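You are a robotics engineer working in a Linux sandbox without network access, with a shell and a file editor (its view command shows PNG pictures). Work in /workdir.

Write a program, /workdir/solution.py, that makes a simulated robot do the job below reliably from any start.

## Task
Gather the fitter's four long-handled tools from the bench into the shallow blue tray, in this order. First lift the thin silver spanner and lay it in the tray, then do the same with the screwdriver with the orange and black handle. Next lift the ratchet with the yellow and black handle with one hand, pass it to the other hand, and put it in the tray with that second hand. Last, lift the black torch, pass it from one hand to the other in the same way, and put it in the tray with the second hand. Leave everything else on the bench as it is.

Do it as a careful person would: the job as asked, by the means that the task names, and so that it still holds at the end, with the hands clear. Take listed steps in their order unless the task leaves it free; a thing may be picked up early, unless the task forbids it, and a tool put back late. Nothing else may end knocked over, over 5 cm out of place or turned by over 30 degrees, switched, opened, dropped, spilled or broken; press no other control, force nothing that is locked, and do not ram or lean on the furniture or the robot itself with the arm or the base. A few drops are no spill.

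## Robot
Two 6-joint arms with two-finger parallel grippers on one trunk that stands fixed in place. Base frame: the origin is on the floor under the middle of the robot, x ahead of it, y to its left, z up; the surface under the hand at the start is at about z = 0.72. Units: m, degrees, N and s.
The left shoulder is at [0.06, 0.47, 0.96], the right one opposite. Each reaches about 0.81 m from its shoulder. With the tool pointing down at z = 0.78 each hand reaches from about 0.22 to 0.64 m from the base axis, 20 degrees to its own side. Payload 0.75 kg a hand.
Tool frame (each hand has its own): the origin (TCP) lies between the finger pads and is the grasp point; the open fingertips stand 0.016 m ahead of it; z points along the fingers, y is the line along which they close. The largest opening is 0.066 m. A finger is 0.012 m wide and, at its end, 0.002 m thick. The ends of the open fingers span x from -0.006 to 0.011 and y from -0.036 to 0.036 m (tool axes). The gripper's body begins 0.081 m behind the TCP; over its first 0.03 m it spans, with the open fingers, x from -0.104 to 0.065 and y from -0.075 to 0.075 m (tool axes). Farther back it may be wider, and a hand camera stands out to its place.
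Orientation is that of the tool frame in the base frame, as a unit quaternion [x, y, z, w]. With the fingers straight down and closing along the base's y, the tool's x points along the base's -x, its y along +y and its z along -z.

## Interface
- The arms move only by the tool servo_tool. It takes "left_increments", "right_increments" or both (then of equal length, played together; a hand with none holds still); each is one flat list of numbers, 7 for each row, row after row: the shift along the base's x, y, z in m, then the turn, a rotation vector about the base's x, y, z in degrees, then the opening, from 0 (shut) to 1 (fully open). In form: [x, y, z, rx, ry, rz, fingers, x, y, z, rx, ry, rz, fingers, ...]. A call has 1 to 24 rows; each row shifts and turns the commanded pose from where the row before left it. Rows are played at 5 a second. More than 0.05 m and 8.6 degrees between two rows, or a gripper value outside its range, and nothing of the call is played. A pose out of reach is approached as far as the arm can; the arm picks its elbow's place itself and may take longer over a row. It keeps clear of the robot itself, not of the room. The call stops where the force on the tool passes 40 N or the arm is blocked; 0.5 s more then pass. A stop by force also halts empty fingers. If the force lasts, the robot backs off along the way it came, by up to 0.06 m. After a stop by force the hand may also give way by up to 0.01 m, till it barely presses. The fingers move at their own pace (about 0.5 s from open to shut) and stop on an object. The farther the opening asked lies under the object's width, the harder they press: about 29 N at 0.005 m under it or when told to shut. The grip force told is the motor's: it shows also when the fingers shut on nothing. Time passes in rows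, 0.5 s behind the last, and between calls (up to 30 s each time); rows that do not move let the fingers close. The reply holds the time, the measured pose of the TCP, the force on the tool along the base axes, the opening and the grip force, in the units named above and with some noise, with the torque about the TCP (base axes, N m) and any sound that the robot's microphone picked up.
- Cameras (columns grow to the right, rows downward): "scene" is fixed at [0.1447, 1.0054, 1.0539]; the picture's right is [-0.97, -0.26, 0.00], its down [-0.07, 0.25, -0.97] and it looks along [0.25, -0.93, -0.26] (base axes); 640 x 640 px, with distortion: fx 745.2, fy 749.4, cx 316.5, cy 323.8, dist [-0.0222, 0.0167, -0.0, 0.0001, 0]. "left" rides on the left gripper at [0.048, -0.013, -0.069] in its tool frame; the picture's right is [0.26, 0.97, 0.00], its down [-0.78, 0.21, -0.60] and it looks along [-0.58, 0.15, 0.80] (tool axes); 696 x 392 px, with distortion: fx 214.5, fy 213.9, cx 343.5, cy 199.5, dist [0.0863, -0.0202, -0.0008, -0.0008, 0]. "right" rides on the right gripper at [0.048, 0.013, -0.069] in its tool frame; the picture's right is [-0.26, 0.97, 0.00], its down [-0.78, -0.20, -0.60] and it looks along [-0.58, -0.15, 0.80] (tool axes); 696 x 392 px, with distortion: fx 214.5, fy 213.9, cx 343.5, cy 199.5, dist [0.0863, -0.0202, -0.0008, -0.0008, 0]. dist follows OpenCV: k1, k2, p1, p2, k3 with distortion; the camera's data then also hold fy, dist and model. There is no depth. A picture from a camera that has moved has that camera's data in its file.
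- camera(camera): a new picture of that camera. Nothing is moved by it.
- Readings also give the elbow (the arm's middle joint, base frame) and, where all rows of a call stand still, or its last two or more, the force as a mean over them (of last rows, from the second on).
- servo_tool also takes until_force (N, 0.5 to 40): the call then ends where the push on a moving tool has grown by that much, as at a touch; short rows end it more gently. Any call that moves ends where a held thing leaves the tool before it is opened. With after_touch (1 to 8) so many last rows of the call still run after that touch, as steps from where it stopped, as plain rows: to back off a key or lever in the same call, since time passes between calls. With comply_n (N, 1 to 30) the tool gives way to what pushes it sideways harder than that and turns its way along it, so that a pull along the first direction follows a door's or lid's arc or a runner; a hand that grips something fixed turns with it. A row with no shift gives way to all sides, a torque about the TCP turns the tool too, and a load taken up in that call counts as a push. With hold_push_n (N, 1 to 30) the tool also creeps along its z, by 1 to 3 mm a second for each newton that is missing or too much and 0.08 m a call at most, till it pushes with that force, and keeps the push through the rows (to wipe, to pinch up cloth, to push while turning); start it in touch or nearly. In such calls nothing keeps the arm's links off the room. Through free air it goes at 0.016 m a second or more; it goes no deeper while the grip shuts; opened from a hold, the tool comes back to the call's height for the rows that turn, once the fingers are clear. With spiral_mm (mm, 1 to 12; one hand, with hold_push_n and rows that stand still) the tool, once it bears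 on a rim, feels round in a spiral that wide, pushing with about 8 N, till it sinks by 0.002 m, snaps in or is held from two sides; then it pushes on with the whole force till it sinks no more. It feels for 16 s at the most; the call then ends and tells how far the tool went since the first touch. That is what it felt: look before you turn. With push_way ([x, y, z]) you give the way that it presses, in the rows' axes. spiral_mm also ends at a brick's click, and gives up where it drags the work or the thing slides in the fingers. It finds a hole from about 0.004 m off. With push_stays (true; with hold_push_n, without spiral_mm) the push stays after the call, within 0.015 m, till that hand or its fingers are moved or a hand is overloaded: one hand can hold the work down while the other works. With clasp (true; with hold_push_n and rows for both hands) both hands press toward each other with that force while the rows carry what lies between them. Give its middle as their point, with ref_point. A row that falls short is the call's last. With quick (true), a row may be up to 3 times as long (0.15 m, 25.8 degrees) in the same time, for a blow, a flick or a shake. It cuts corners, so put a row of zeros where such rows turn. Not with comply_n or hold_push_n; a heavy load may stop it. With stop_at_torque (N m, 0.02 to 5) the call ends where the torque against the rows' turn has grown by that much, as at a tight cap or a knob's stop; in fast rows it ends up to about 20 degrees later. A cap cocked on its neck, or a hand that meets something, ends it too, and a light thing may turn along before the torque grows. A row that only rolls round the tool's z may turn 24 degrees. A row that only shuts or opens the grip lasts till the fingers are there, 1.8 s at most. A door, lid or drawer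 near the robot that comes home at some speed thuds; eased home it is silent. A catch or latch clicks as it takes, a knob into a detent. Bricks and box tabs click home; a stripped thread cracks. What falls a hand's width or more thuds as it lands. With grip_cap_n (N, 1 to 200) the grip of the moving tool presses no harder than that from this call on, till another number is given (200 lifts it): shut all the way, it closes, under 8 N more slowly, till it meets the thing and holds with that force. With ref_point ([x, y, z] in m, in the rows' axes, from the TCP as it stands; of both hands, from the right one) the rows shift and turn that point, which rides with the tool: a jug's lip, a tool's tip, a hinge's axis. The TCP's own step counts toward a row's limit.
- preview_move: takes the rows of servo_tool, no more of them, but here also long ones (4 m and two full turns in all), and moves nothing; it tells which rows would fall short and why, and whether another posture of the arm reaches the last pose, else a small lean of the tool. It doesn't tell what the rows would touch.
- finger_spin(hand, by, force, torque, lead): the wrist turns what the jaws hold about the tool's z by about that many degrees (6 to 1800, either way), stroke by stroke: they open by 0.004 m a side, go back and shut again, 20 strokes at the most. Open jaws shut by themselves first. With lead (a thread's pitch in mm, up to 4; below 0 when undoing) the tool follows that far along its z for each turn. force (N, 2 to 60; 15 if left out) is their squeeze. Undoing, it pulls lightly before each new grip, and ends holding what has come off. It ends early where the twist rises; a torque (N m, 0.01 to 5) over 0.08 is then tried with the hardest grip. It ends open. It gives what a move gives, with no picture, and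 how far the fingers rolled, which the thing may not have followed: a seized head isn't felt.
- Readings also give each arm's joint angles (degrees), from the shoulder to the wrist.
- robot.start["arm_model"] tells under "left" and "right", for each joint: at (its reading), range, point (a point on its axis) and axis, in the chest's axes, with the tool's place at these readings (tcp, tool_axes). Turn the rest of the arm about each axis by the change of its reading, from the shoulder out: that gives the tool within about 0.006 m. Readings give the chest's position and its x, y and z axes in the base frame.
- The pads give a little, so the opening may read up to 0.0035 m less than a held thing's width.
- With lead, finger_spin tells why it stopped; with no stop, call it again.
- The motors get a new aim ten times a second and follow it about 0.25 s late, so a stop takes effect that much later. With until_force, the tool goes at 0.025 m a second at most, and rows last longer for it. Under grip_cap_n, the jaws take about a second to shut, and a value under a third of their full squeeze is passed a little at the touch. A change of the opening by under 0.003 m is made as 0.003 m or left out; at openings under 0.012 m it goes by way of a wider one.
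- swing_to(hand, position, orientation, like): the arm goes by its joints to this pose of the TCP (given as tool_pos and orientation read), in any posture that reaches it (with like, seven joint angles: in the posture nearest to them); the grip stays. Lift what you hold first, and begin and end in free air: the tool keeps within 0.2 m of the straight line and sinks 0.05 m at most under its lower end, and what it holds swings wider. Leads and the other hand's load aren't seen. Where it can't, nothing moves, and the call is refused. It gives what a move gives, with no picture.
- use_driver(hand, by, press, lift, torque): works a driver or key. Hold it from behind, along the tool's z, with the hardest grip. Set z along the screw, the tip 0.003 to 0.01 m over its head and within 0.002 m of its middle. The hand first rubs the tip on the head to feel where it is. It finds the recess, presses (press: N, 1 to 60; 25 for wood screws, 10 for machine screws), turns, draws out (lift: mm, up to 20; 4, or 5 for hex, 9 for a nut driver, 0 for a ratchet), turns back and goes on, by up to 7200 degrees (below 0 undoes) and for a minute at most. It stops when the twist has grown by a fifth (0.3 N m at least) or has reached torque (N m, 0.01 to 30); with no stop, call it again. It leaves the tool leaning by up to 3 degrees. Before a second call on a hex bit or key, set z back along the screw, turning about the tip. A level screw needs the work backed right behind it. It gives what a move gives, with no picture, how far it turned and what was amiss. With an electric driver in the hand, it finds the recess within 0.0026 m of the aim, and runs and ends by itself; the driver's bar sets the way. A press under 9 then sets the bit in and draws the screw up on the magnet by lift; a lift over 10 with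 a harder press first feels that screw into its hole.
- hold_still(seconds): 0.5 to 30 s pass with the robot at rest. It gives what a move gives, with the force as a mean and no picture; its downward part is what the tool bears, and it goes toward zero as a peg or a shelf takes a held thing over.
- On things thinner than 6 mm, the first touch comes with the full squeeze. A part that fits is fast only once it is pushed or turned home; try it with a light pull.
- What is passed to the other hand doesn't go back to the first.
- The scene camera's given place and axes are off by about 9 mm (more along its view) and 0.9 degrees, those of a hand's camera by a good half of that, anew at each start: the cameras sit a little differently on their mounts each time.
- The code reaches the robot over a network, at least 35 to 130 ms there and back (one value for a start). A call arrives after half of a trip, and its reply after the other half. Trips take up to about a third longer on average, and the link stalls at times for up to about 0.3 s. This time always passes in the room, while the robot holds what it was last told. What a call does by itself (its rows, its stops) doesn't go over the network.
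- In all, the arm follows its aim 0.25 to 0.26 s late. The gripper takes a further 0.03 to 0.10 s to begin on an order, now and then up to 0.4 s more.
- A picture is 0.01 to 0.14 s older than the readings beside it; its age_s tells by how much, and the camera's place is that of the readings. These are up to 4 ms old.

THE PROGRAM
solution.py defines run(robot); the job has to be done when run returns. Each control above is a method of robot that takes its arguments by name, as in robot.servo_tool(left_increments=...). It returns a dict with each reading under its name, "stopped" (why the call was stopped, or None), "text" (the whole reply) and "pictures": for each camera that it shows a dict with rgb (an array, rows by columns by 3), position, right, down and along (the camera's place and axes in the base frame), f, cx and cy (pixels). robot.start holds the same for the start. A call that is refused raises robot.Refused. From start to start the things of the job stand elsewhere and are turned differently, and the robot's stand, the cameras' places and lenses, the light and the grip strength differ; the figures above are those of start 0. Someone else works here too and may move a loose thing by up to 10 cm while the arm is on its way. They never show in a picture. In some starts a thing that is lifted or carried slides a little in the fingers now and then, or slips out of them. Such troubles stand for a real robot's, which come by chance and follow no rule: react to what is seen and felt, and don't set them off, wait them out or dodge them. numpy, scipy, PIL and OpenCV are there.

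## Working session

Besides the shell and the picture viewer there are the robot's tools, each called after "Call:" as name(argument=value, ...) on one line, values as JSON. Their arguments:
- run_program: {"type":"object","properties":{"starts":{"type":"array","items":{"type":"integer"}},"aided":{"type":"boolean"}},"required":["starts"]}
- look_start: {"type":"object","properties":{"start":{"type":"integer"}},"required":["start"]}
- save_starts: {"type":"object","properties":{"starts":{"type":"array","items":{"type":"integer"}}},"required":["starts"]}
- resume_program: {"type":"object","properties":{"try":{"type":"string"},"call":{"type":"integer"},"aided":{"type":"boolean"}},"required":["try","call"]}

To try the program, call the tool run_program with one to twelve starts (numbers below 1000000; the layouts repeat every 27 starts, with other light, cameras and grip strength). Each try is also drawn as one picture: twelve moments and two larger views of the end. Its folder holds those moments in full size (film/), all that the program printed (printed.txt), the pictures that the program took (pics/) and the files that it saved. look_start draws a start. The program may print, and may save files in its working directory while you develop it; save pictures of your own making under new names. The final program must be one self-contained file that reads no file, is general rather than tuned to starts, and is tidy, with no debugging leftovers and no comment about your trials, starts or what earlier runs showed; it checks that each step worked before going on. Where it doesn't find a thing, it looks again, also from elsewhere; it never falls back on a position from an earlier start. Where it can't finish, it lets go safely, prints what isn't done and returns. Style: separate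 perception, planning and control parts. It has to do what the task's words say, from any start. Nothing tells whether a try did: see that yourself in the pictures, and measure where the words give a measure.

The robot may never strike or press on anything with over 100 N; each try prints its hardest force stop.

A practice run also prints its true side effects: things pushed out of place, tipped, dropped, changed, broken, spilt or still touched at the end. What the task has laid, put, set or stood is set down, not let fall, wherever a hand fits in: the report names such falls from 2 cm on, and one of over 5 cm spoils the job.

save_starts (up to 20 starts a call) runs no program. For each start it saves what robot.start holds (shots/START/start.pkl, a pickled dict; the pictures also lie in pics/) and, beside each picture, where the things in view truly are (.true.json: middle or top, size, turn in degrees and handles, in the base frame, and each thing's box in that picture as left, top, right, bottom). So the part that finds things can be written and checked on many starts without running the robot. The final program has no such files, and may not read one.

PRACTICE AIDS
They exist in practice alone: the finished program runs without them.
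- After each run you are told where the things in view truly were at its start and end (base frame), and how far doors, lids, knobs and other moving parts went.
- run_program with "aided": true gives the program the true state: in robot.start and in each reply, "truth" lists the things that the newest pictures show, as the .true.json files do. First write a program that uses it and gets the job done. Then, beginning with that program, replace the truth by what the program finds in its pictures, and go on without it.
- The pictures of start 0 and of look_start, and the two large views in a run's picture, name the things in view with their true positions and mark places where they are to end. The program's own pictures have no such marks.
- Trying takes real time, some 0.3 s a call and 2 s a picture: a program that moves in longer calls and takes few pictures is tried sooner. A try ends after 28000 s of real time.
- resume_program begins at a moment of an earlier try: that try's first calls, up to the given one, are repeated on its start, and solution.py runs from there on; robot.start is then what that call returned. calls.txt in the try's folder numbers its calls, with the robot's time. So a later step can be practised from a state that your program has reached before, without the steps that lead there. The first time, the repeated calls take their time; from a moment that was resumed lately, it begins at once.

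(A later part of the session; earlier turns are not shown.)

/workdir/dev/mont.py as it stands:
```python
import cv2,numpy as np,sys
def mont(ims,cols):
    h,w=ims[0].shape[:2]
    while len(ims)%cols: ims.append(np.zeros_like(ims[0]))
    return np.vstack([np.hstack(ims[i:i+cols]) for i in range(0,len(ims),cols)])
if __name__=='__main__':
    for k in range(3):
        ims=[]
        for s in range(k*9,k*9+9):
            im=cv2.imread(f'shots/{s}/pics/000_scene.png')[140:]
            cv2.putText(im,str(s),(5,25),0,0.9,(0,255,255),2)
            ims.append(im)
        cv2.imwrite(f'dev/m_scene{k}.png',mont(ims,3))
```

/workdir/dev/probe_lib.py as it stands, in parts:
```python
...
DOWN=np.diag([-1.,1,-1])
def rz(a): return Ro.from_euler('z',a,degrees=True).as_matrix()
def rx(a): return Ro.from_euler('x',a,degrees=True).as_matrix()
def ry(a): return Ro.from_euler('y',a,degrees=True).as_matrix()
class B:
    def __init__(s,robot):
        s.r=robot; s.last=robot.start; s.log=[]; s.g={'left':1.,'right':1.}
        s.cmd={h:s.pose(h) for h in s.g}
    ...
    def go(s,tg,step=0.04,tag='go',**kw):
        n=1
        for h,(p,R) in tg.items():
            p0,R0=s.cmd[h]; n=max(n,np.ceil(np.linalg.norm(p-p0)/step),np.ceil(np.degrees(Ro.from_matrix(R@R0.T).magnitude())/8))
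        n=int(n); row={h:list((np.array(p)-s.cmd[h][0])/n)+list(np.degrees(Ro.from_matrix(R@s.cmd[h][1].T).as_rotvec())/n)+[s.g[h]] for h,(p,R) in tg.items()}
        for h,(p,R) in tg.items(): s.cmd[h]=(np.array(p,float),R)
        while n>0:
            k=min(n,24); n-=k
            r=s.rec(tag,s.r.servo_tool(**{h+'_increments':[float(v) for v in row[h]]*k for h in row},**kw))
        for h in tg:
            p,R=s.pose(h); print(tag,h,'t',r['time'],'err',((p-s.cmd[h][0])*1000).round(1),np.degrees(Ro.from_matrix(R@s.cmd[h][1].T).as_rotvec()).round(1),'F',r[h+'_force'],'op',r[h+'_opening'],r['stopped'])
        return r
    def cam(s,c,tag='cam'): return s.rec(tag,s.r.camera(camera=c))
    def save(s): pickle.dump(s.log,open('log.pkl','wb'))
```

View /workdir/dev/a.png

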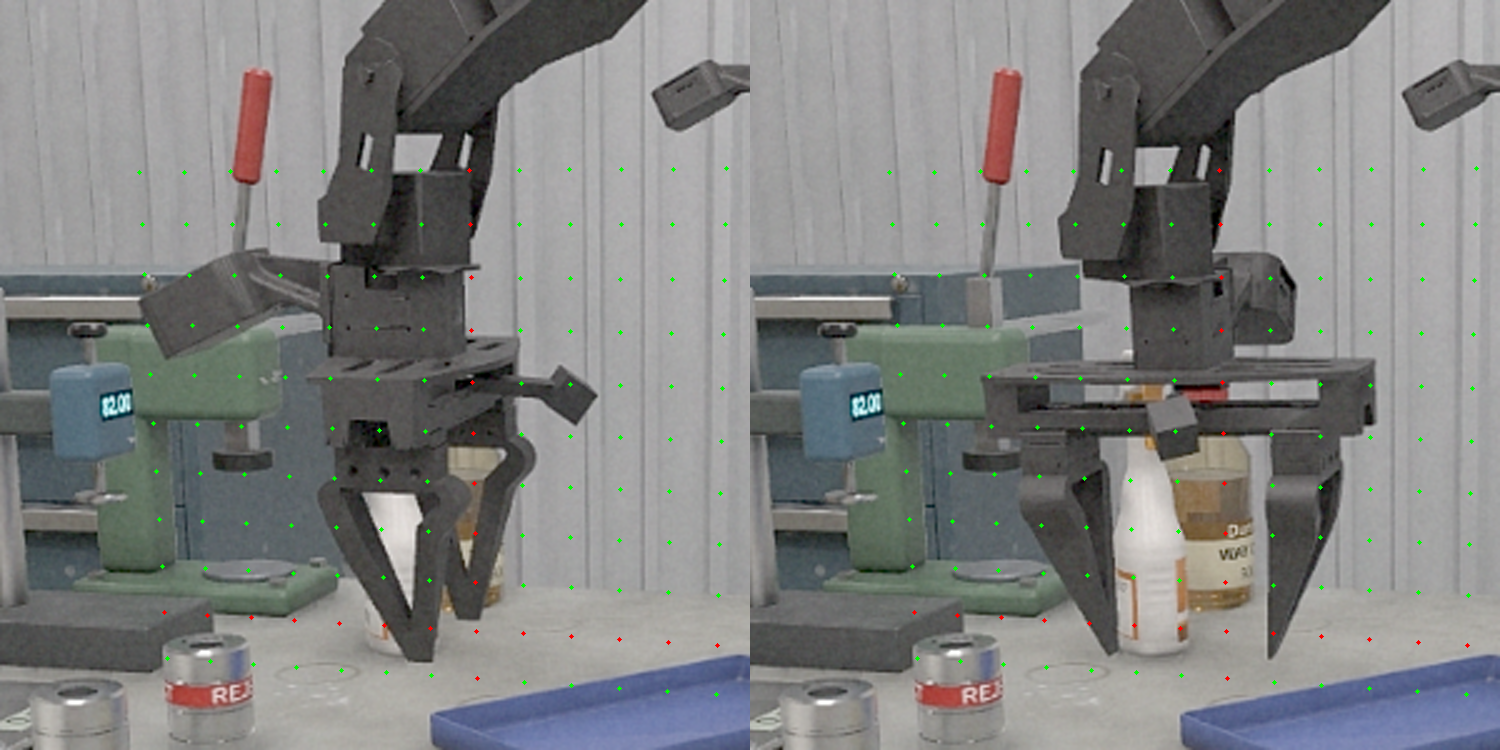

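View /workdir/dev/b.png

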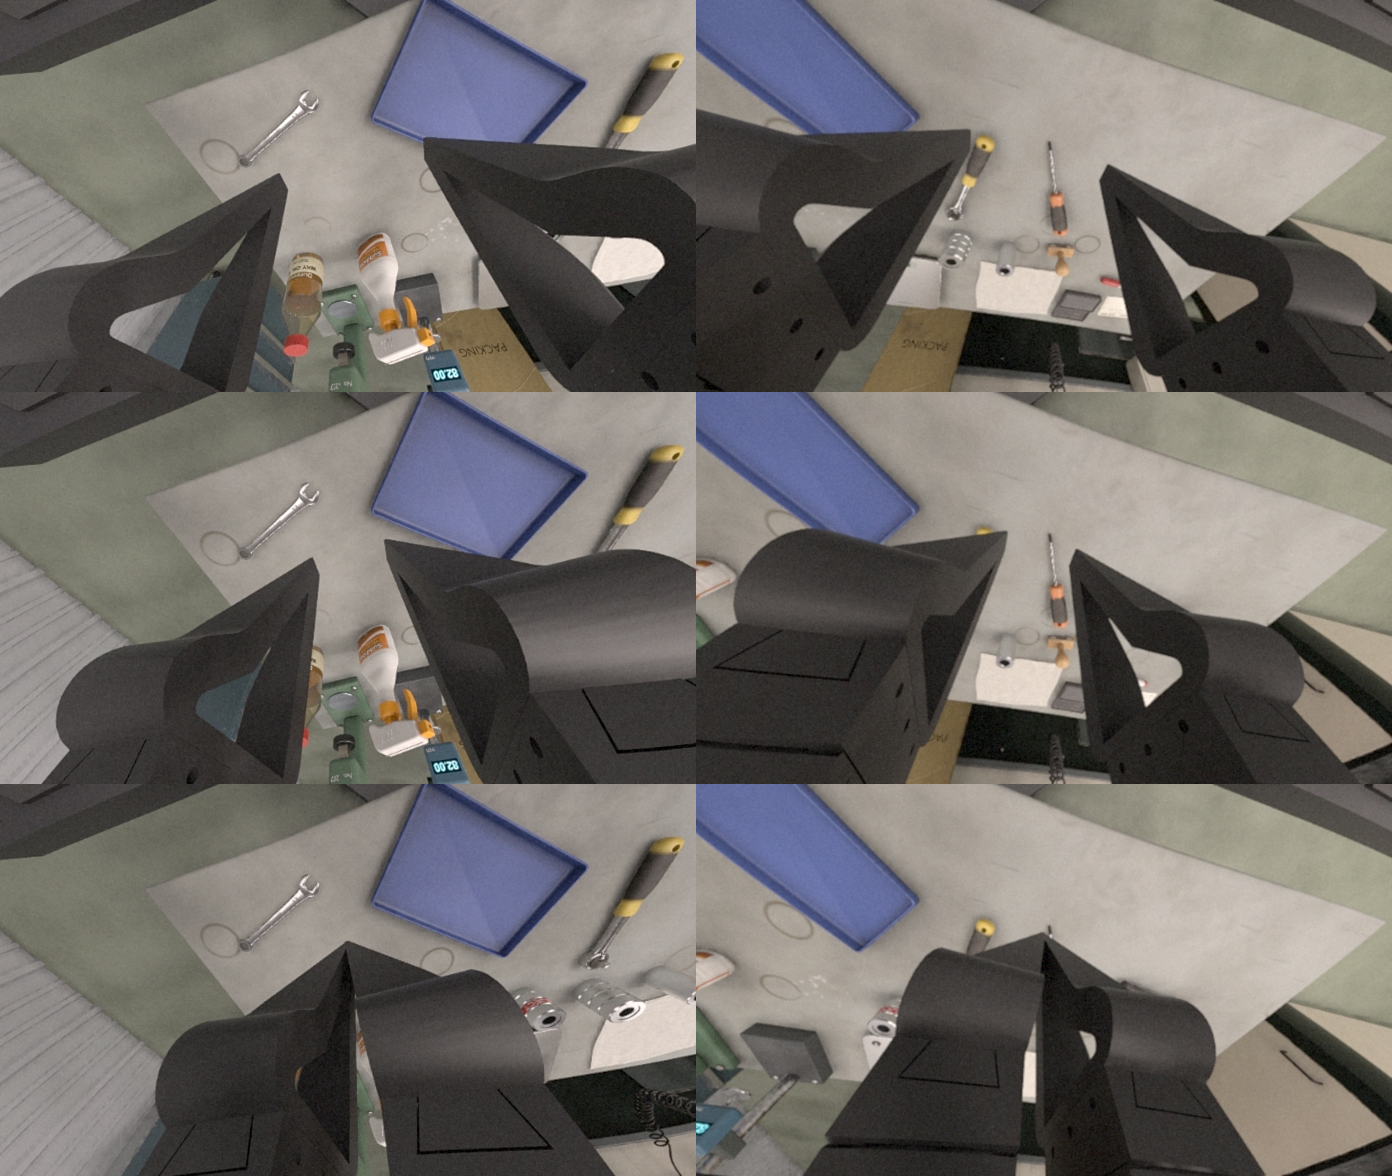

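```bash
cd /workdir; cat >> dev/probe_lib.py <<'E'
def things(r): return {t['name']:t for t in r['truth'] if 'centre' in t}
E
sed -i "s/p,R=s.pose(h); print(tag/p,R=s.pose(h); (s.verbose or r['stopped']) and print(tag/; s/s.r=robot; /s.r=robot; s.verbose=False; /" dev/probe_lib.py
cat dev/probe_lib.py > solution.py; cat >> solution.py <<'E'
def run(robot):
    b=B(robot); T=things(robot.start); rng=np.random.default_rng(1)
    b.go({'right':([0.30,-0.3,1.0],DOWN),'left':([0.3,0.3,1.0],DOWN)})
    b.cam('right','open');b.cam('left','open')
    for g in (0.5,0.15,0.0):
        b.g={'left':g,'right':g}
        b.go(dict(b.cmd)); b.go(dict(b.cmd)); b.cam('right','g');b.cam('left','g')
    def both(p,R,tag):
        M=np.diag([1,-1,1.])
        b.go({'left':(p,R@DOWN),'right':(M@p,M@R@M@DOWN)}); b.cam('left',tag); b.cam('right',tag)
    for p,R in [([.3,.3,1.08],rz(-15)),([.42,.3,1.08],rz(-15)),([.42,.15,1.05],rz(-30)),([.3,.15,1.0],rz(-60)),([.3,.3,1.0],rz(-90)),([.33,.15,.92],rz(-60)),
                ([.36,.15,.9],rz(-10)),([.36,.15,.97],rz(30)),([.38,.3,1.0],ry(20)),([.3,.4,1.03],ry(-10)@rz(-50)),([.33,.13,.95],rx(-30)),([.33,.1,.92],rx(-60)),([.33,.1,.92],rx(-80)),([.33,.12,.95],rx(-40)),([.3,.3,1.0],rz(-15))]:
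        both(np.array(p),R,'cal')
    b.g={'left':1.,'right':1.}
    for n,h in [('spanner','right'),('cross screwdriver','left'),('ratchet','left'),('torch','left')]:
        t=T[n]; c=np.array(t['centre']); y=(t['yaw']+90)%180-90
        for yy,back,z in [(y,0.1,0.9),(y,0.0,0.83),(y,0.0,0.785),(y+(90 if y<0 else -90),0.015,0.83)]:
            R=rz(yy)@DOWN; p=c*[1,1,0]+[0,0,z]
            p=p+R[:,0]*(-0.01 if back==0.1 else -back)
            b.go({h:(p,R)}); b.cam(h,'near '+n)
        b.go({h:(p*[1,1,0]+[0,0,.9],R)})
        b.go({h:([0.3,0.3 if h=='left' else -0.3,0.95],DOWN)})
    b.save()
E
```

```text
(no output)
```

Call:
run_program(starts=[0,8,19], aided=true)

```text
start 0: the program ran to its end; ended at 73 s after 100 calls; force stops 0; side effects: none; picture: runs/005_start0/film.png
truly, at the start (base frame, m): spanner middle [0.32, -0.409, 0.724], turned 111.0 degrees; work tray top [0.369, -0.113, 0.722], turned 51.0 degrees; cross screwdriver middle [0.466, 0.277, 0.735], turned -156.0 degrees; ratchet middle [0.49, 0.113, 0.736], turned -14.0 degrees; work tray middle [0.369, -0.113, 0.731], turned 51.0 degrees; torch middle [0.464, 0.488, 0.742], turned 80.0 degrees; rubber stamp middle [0.622, 0.34, 0.759], turned -80.0 degrees; cleaner spray bottle trigger middle [0.596, -0.283, 0.9], turned to -0.0 degrees (shut 0.0, open 20.0); metal sleeve middle [0.652, 0.22, 0.755], turned -90.0 degrees; grooved bush middle [0.65, 0.11, 0.756], turned -90.0 degrees; cleaner spray bottle middle [0.612, -0.31, 0.832], turned -60.0 degrees; red-taped reject bush middle [0.63, -0.01, 0.756], turned -90.0 degrees; right bench drawer middle [0.395, -0.207, 0.594], slid to 0.0 (shut 0.0, open 0.34); left bench drawer middle [0.395, 0.387, 0.594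], slid to 0.0 (shut 0.0, open 0.34); marker pen middle [0.705, 0.55, 0.729], turned -96.0 degrees
truly, at the end (base frame, m): spanner middle [0.32, -0.409, 0.724], turned 111.0 degrees; work tray top [0.369, -0.113, 0.722], turned 51.0 degrees; cross screwdriver middle [0.466, 0.277, 0.735], turned -156.0 degrees; ratchet middle [0.49, 0.113, 0.736], turned -14.0 degrees; work tray middle [0.369, -0.113, 0.731], turned 51.0 degrees; torch middle [0.464, 0.488, 0.742], turned 80.0 degrees; cleaner spray bottle trigger middle [0.596, -0.283, 0.9], turned to -0.0 degrees (shut 0.0, open 20.0); cleaner spray bottle middle [0.612, -0.31, 0.832], turned -60.0 degrees; oil bottle cap middle [0.622, -0.48, 0.897], turned -90.0 degrees; left bench drawer middle [0.395, 0.387, 0.594], slid to 0.0 (shut 0.0, open 0.34); rubber stamp middle [0.622, 0.34, 0.759], turned -80.0 degrees; right bench drawer middle [0.395, -0.207, 0.594], slid to 0.0 (shut 0.0, open 0.34); way oil bottle middle [0.622, -0.48, 0.811], turned -90.0 degrees; metal sleeve middle [0.652, 0.22, 0.755], turned -90.0 degrees; grooved bush middle [0.65, 0.11, 0.756], turned -90.0 degrees
truly, parts that move: cleaner spray bottle trigger turns from 0 (shut) to 20 (open) degrees: -0 at the start, -0 to -0 on the way, -0 at the end; right bench drawer slides from 0 (shut) to 340 (open) mm: 0 at the start, 0 to 0 on the way, 0 at the end; left bench drawer slides from 0 (shut) to 340 (open) mm: 0 at the start, 0 to 0 on the way, 0 at the end; press lever turns from 0 (shut) to 58 (open) degrees: -0 at the start, -0 to -0 on the way, -0 at the end; gauge plunger slides from 0 (shut) to 14 (open) mm: -0 at the start, -0 to -0 on the way, -0 at the end; parts scale tare button slides from 0 (shut) to 2 (open)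 mm: -0 at the start, -0 to -0 on the way, -0 at the end

start 8: the program ran to its end; ended at 75 s after 100 calls; force stops 0; side effects: none; picture: runs/005_start8/film.png
truly, at the start (base frame, m): spanner middle [0.384, -0.458, 0.724], turned 58.0 degrees; work tray top [0.339, -0.111, 0.722], turned -1.0 degrees; cross screwdriver middle [0.338, 0.184, 0.735], turned -102.0 degrees; ratchet middle [0.484, 0.146, 0.736], turned 54.0 degrees; work tray middle [0.339, -0.111, 0.731], turned -1.0 degrees; torch middle [0.411, 0.447, 0.742], turned 175.0 degrees; cleaner spray bottle trigger middle [0.554, -0.275, 0.9], turned to -0.0 degrees (shut 0.0, open 20.0); metal sleeve middle [0.61, 0.229, 0.755], turned -90.0 degrees; grooved bush middle [0.65, 0.16, 0.756], turned -90.0 degrees; rubber stamp middle [0.58, 0.349, 0.759], turned -80.0 degrees; red-taped reject bush middle [0.63, 0.04, 0.756], turned -90.0 degrees; cleaner spray bottle middle [0.57, -0.302, 0.832], turned -60.0 degrees
truly, at the end (base frame, m): spanner middle [0.384, -0.458, 0.724], turned 58.0 degrees; work tray top [0.339, -0.111, 0.722], turned -1.0 degrees; cross screwdriver middle [0.338, 0.184, 0.735], turned -102.0 degrees; ratchet middle [0.484, 0.146, 0.736], turned 54.0 degrees; work tray middle [0.339, -0.111, 0.731], turned -1.0 degrees; torch middle [0.411, 0.447, 0.742], turned 175.0 degrees; cleaner spray bottle trigger middle [0.554, -0.275, 0.9], turned to -0.0 degrees (shut 0.0, open 20.0); cleaner spray bottle middle [0.57, -0.302, 0.832], turned -60.0 degrees; oil bottle cap middle [0.58, -0.471, 0.897], turned -90.0 degrees; rubber stamp middle [0.58, 0.349, 0.759], turned -80.0 degrees; way oil bottle middle [0.58, -0.471, 0.811], turned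 -90.0 degrees; metal sleeve middle [0.61, 0.229, 0.755], turned -90.0 degrees; grooved bush middle [0.65, 0.16, 0.756], turned -90.0 degrees
truly, parts that move: cleaner spray bottle trigger turns from 0 (shut) to 20 (open) degrees: -0 at the start, -0 to -0 on the way, -0 at the end; press ram slides from 0 (shut) to 19 (open) mm: 0 at the start, 0 to 0 on the way, 0 at the end; press lever turns from 0 (shut) to 58 (open) degrees: -0 at the start, -0 to -0 on the way, -0 at the end; gauge plunger slides from 0 (shut) to 14 (open) mm: -0 at the start, -0 to -0 on the way, -0 at the end; right bench drawer slides from 0 (shut) to 340 (open) mm: 0 at the start, 0 to 0 on the way, 0 at the end

start 19: the program ran to its end; ended at 81 s after 100 calls; force stops 0; side effects: ratchet was dragged, not carried; picture: runs/005_start19/film.png
truly, at the start (base frame, m): spanner middle [0.43, -0.332, 0.724], turned -179.0 degrees; work tray top [0.411, -0.144, 0.722], turned -107.0 degrees; cross screwdriver middle [0.47, 0.233, 0.735], turned 21.0 degrees; ratchet middle [0.489, 0.108, 0.736], turned -161.0 degrees; work tray middle [0.411, -0.144, 0.731], turned -107.0 degrees; torch middle [0.373, 0.354, 0.742], turned 161.0 degrees; cleaner spray bottle trigger middle [0.641, -0.333, 0.9], turned to -0.0 degrees (shut 0.0, open 20.0); metal sleeve middle [0.697, 0.17, 0.755], turned -90.0 degrees
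truly, at the end (base frame, m): spanner middle [0.43, -0.332, 0.724], turned -179.0 degrees; work tray top [0.411, -0.144, 0.722], turned -107.0 degrees; cross screwdriver middle [0.47, 0.233, 0.735], turned 21.0 degrees; ratchet middle [0.56, 0.067, 0.736], turned -175.0 degrees; work tray middle [0.411, -0.144, 0.731], turned -107.0 degrees; torch middle [0.373, 0.354, 0.742], turned 161.0 degrees; cleaner spray bottle trigger middle [0.641, -0.333, 0.9], turned to -0.0 degrees (shut 0.0, open 20.0); right bench drawer middle [0.445, -0.257, 0.594], slid to 0.0 (shut 0.0, open 0.34); cleaner spray bottle middle [0.657, -0.36, 0.832], turned -60.0 degrees; rubber stamp middle [0.667, 0.29, 0.759], turned -80.0 degrees; oil bottle cap middle [0.667, -0.53, 0.897], turned -90.0 degrees
truly, parts that move: cleaner spray bottle trigger turns from 0 (shut) to 20 (open) degrees: -0 at the start, -0 to -0 on the way, -0 at the end; right bench drawer slides from 0 (shut) to 340 (open) mm: 0 at the start, 0 to 0 on the way, 0 at the end; left bench drawer slides from 0 (shut) to 340 (open) mm: 0 at the start, 0 to 0 on the way, 0 at the end; gauge plunger slides from 0 (shut) to 14 (open) mm: -0 at the start, -0 to -0 on the way, -0 at the end; press ram slides from 0 (shut) to 19 (open) mm: 0 at the start, 0 to 0 on the way, 0 at the end; parts scale tare button slides from 0 (shut) to 2 (open) mm: -0 at the start, -0 to -0 on the way, -0 at the end
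```

```bash
cd /workdir; cat > dev/geo.py <<'E'
import numpy as np,cv2,pickle
from scipy.spatial.transform import Rotation as Ro
def camR(pic): 
    R=np.array([pic['right'],pic['down'],pic['along']]).T
    u,_,v=np.linalg.svd(R); return u@v
def proj(P,pic,dr=np.zeros(3),dp=np.zeros(3)):
    R=Ro.from_rotvec(dr).as_matrix()@camR(pic)
    q=(P-pic['position']-dp)@R; x=q[...,:2]/np.maximum(q[...,2:],1e-3); r2=np.minimum((x**2).sum(-1,keepdims=True),3.5); k=pic['dist']
    x=x*(1+k[0]*r2+k[1]*r2**2); return x*[pic['f'],pic['fy']]+[pic['cx'],pic['cy']]
def things(r): return {t['name']:t for t in r['truth'] if 'centre' in t}
E
cd dev; python3 - <<'E'
from geo import *
from mont import mont
L=pickle.load(open('../runs/005_start19/log.pkl','rb'))
prev=None
for i,(tag,r,cmd) in enumerate(L):
    c=things(r).get('ratchet',{}).get('centre')
    if c!=prev: print(i,tag,r.get('time'),c,r.get('left_tool_pos'),cmd['left'][0].round(3)); prev=c
L=pickle.load(open('../runs/005_start8/log.pkl','rb'))
ims=[]
for tag,r,cmd in L:
    if tag.startswith('near'):
        pic=list(r['pictures'].values())[0]; ims.append(pic['rgb'][...,::-1].copy())
ims=[ims[i] for i in (0,2,3,4,6,7,8,10,11,12,14,15)]
cv2.imwrite('a.png',mont(ims,3))
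E
```

```text
0 go 1.6 [0.489, 0.108, 0.736] [0.3008, 0.2955, 1.0003] [0.3 0.3 1. ]
86 go 67.1 [0.56, 0.067, 0.736] [0.4918, 0.0958, 0.8269] [0.494 0.094 0.83 ]
```

View /workdir/dev/a.png

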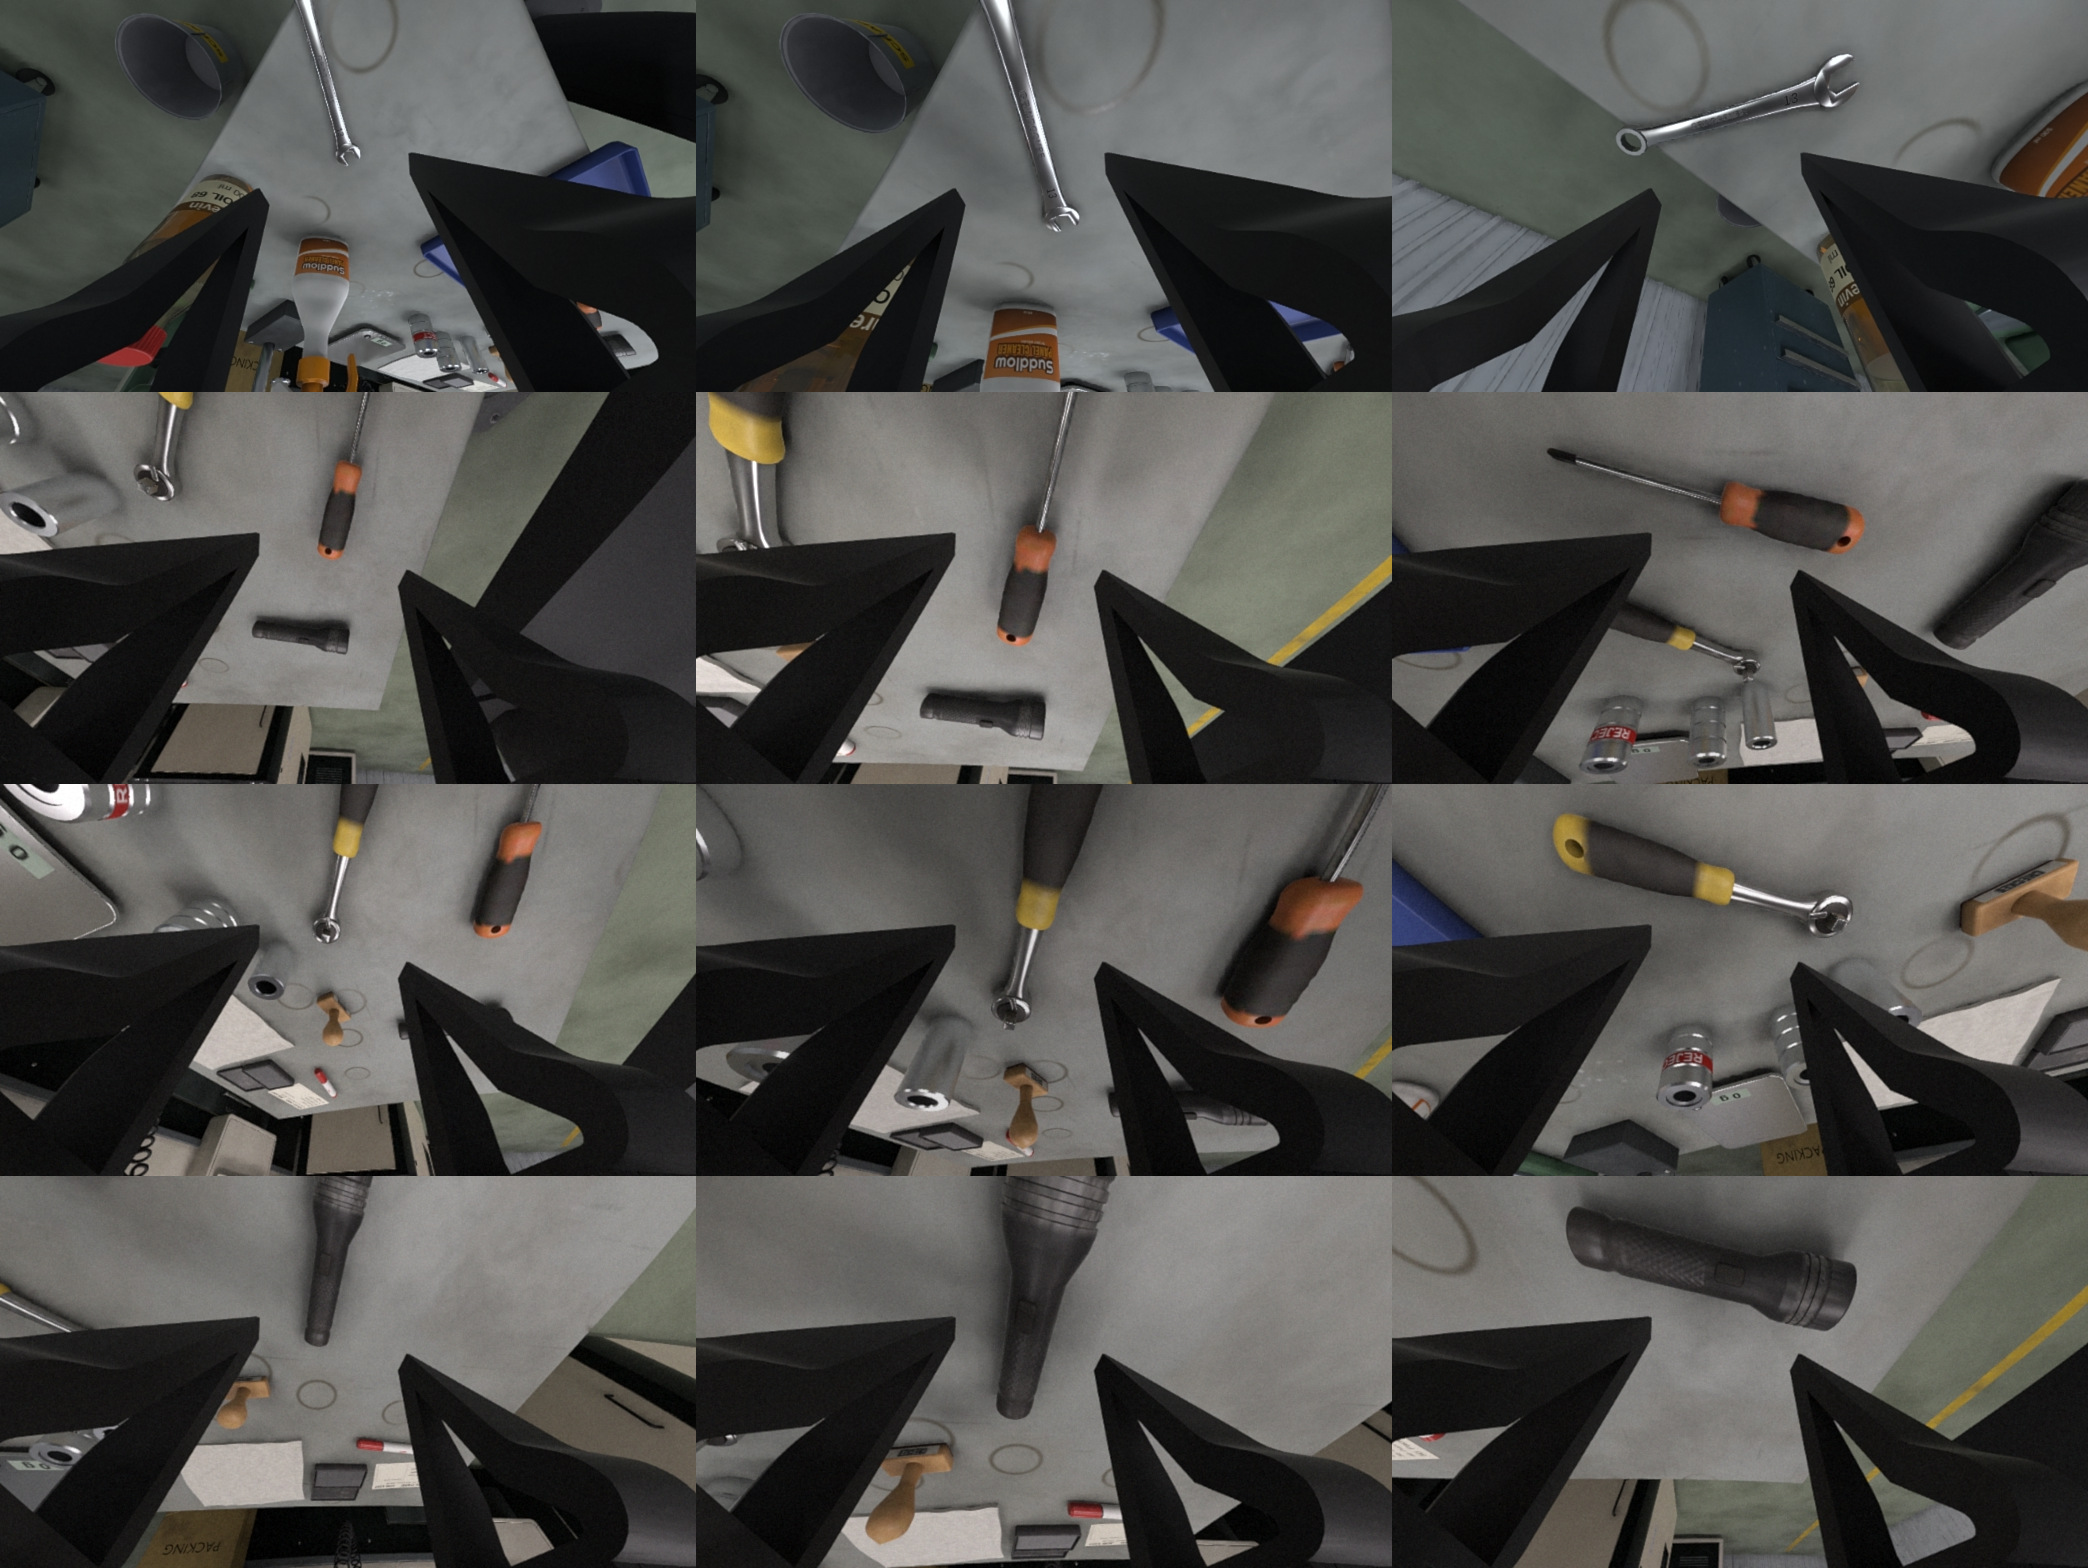

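```bash
cd /workdir/dev; cat > truepose.py <<'E'
from geo import *
from scipy.optimize import least_squares
A=np.linspace(0,2*np.pi,24,endpoint=False)
def rod(prof,zc):
    return np.concatenate([np.c_[np.full(24,s),w*np.cos(A),zc+h*np.sin(A)] for s,w,h in prof])
def cyl(r,h): return np.concatenate([np.c_[r*np.cos(A),r*np.sin(A),np.full(24,z)] for z in(-h/2,h/2)])
def rbox(a,b,r,z): return np.concatenate([np.c_[sx*(a-r)+r*np.cos(A),sy*(b-r)+r*np.sin(A),np.full(24,z)] for sx in(-1,1) for sy in(-1,1)])
SH={'grooved bush':cyl(.025,.072),'red-taped reject bush':cyl(.025,.072),'metal sleeve':cyl(.019,.07),'oil bottle cap':cyl(.019,.016),
 'work tray':np.r_[rbox(.13,.075,.008,.011),rbox(.127,.072,.008,-.011)],
 'torch':rod([(-.0835,.014,.014),(-.07,.015,.015),(.025,.015,.015),(.048,.022,.022),(.0835,.022,.022)],0),
 'cross screwdriver':rod([(-.102,.008,.008),(-.09,.015,.014),(-.06,.017,.0155),(-.005,.012,.012),(0,.003,.003),(.1,.002,.002)],0)}
def pts(t):
    return SH[t['name']]@Ro.from_euler('z',t['yaw'],degrees=True).as_matrix().T+t['centre']
def truepose(r,cam):
    pic=r['pictures'][cam]
    th=[t for t in r['truth'] if 'box' in t and t['name'] in SH and 'centre' in t]
    P=[pts(t) for t in th]; B=np.array([t['box'] for t in th],float).reshape(-1,4)
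    ok=(B[:,:2].min(1)>3)&(B[:,2]<692)&(B[:,3]<388)
    P=[p for p,o in zip(P,ok) if o]; B=B[ok]
    if len(P)<3: return None
    def f(x):
        u=[proj(p,pic,x[:3],x[3:]) for p in P]
        return np.r_[(np.array([np.r_[a.min(0),a.max(0)] for a in u])-B).ravel(),x[3:]/0.03]
    s=least_squares(f,np.zeros(6),loss='soft_l1',f_scale=.7)
    C=np.linalg.inv(s.jac.T@s.jac)*0.5**2
    return s.x,np.sqrt(np.diag(C)),np.median(np.abs(s.fun)),len(P)
if __name__=='__main__':
  import sys
  for run in sys.argv[1:]:
    L=pickle.load(open(f'../runs/{run}/log.pkl','rb'))
    for hand in ('left','right'):
      last=None
      for tag,r,cmd in L:
        if 'left_tool_pos' in r: last=r
        if hand in r['pictures'] and tag!='g':
            o=truepose(r,hand)
            if o is None or o[1][3:].max()>0.004: continue
            x,sd,res,n=o; pic=r['pictures'][hand]
            tcp=np.array(last[hand+'_tool_pos']); e=Ro.from_rotvec(x[:3]).apply(tcp-pic['position'])+pic['position']+x[3:]-tcp
            print(hand[0],tag[:9].ljust(9),tcp.round(2),np.round(last[hand+'_joint angles']).astype(int)[[0,1,3,4,5,6]],'rot',np.degrees(x[:3]).round(1),'tcp',(e*1000).round(0),'sd',np.degrees(sd[:3]).max().round(1),(sd[3:].max()*1000).round(),n,res.round(1))
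E
python3 truepose.py 005_start8 005_start19
```

```text
(no output)
```

```bash
cd /workdir/dev; python3 - <<'E'
from geo import *
L=pickle.load(open('../runs/005_start8/log.pkl','rb'))
for tag,r,cmd in L[1:3]+L[16:19]:
    print(tag,list(r['pictures']),[(t['name'][:8],t.get('box')) for t in r['truth']])
E
```

```text
open ['right'] [('spanner', None), ('work tra', None), ('cross sc', None), ('ratchet', None), ('work tra', None), ('torch', None), ('cleaner ', None), ('cleaner ', None), ('oil bott', None), ('rubber s', None), ('way oil ', None), ('metal sl', None), ('grooved ', None)]
open ['left'] [('spanner', None), ('work tra', None), ('cross sc', None), ('ratchet', None), ('work tra', None), ('torch', None), ('cleaner ', None), ('cleaner ', None), ('oil bott', None), ('rubber s', None), ('way oil ', None), ('metal sl', None), ('grooved ', None)]
cal ['left'] [('spanner', None), ('work tra', None), ('cross sc', None), ('ratchet', None), ('work tra', None), ('torch', None), ('cleaner ', None), ('cleaner ', None), ('rubber s', None), ('way oil ', None)]
cal ['right'] [('spanner', None), ('work tra', None), ('cross sc', None), ('ratchet', None), ('work tra', None), ('torch', None), ('cleaner ', None), ('cleaner ', None), ('rubber s', None), ('way oil ', None)]
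go [] [('spanner', None), ('work tra', None), ('cross sc', None), ('ratchet', None), ('work tra', None), ('torch', None), ('cleaner ', None), ('cleaner ', None), ('way oil ', None), ('rubber s', None), ('metal sl', None), ('grooved ', None), ('press ra', None)]
```

```bash
cd /workdir/dev; ls ../runs/005_start8/pics | head -12; python3 - <<'E'
from geo import *
L=pickle.load(open('../runs/005_start8/log.pkl','rb'))
tag,r,cmd=L[16]; print(r['truth'][:3]); print({k:v for k,v in r['pictures']['left'].items() if k!='rgb'})
E
```

```text
000_left.json
000_left.png
000_right.json
000_right.png
000_scene.json
000_scene.png
002_right.json
002_right.png
003_left.json
003_left.png
006_right.json
006_right.png
[{'name': 'spanner', 'centre': [0.384, -0.458, 0.724], 'size': [0.174, 0.03, 0.009], 'yaw': 58.0, 'tilt': 1, 'foot_top_z': [0.718, 0.729], 'handles': [[0.385, -0.458, 0.724]]}, {'name': 'work tray', 'top': [0.339, -0.111, 0.722], 'size': [0.23, 0.12], 'yaw': -1.0}, {'name': 'cross screwdriver', 'centre': [0.338, 0.184, 0.735], 'size': [0.204, 0.034, 0.031], 'yaw': -102.0, 'tilt': 0, 'foot_top_z': [0.72, 0.751], 'handles': [[0.35, 0.239, 0.735]]}]
{'position': array([0.2519, 0.3002, 1.1495]), 'right': array([-0.0023,  1.    ,  0.0042]), 'down': array([ 8.114e-01, -6.000e-04,  5.845e-01]), 'along': array([ 0.5845,  0.0047, -0.8114]), 'f': 214.5, 'cx': 343.5, 'cy': 199.5, 'fy': 213.9, 'dist': array([ 0.0863, -0.0202, -0.0008, -0.0008,  0.    ]), 'model': 'radial', 'age_s': 0.075}
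```

```bash
cd /workdir/dev; python3 - <<'E'
from geo import *
a=cv2.imread('../shots/5/pics/000_scene.png')[350:470,115:335]
b=cv2.imread('../shots/8/pics/000_scene.png')[290:410,80:300]
c=cv2.imread('../shots/6/pics/000_right.png')[0:240,170:440]
top=np.vstack([cv2.resize(x,None,fx=3.5,fy=3.5,interpolation=cv2.INTER_CUBIC) for x in (a,b)])
c=cv2.resize(c,None,fx=3.5,fy=3.5,interpolation=cv2.INTER_CUBIC)
cv2.imwrite('a.png',(255*(np.hstack([top,c])/255.)**0.7).astype(np.uint8))
# rectified tools
L=pickle.load(open('../runs/005_start8/log.pkl','rb'))+pickle.load(open('../runs/005_start0/log.pkl','rb'))
near=[(tag,r) for tag,r,cmd in L if tag.startswith('near')]
ims=[]
for tag,r in near[3::4]:
    pic=list(r['pictures'].values())[0]; t=things(r)[tag[5:]]
    s,v=np.meshgrid(np.arange(-.13,.13,.00033),np.arange(-.035,.035,.00033))
    P=np.stack([s,v,0*s],-1)@Ro.from_euler('z',t['yaw'],degrees=True).as_matrix().T+t['centre']
    u=proj(P,pic).astype(np.float32); im=cv2.remap(pic['rgb'][...,::-1].copy(),u[...,0],u[...,1],cv2.INTER_CUBIC)
    im=(255*(im/255.)**0.7).astype(np.uint8)
    for k in range(-12,13): 
        x=int((k*.01+.13)/.00033); cv2.line(im,(x,0),(x,14 if k%5==0 else 6),(0,0,255),1)
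    ims.append(im)
cv2.imwrite('b.png',np.hstack([np.vstack(ims[:4]),np.vstack(ims[4:])]))
E
```

```text
(no output)
```

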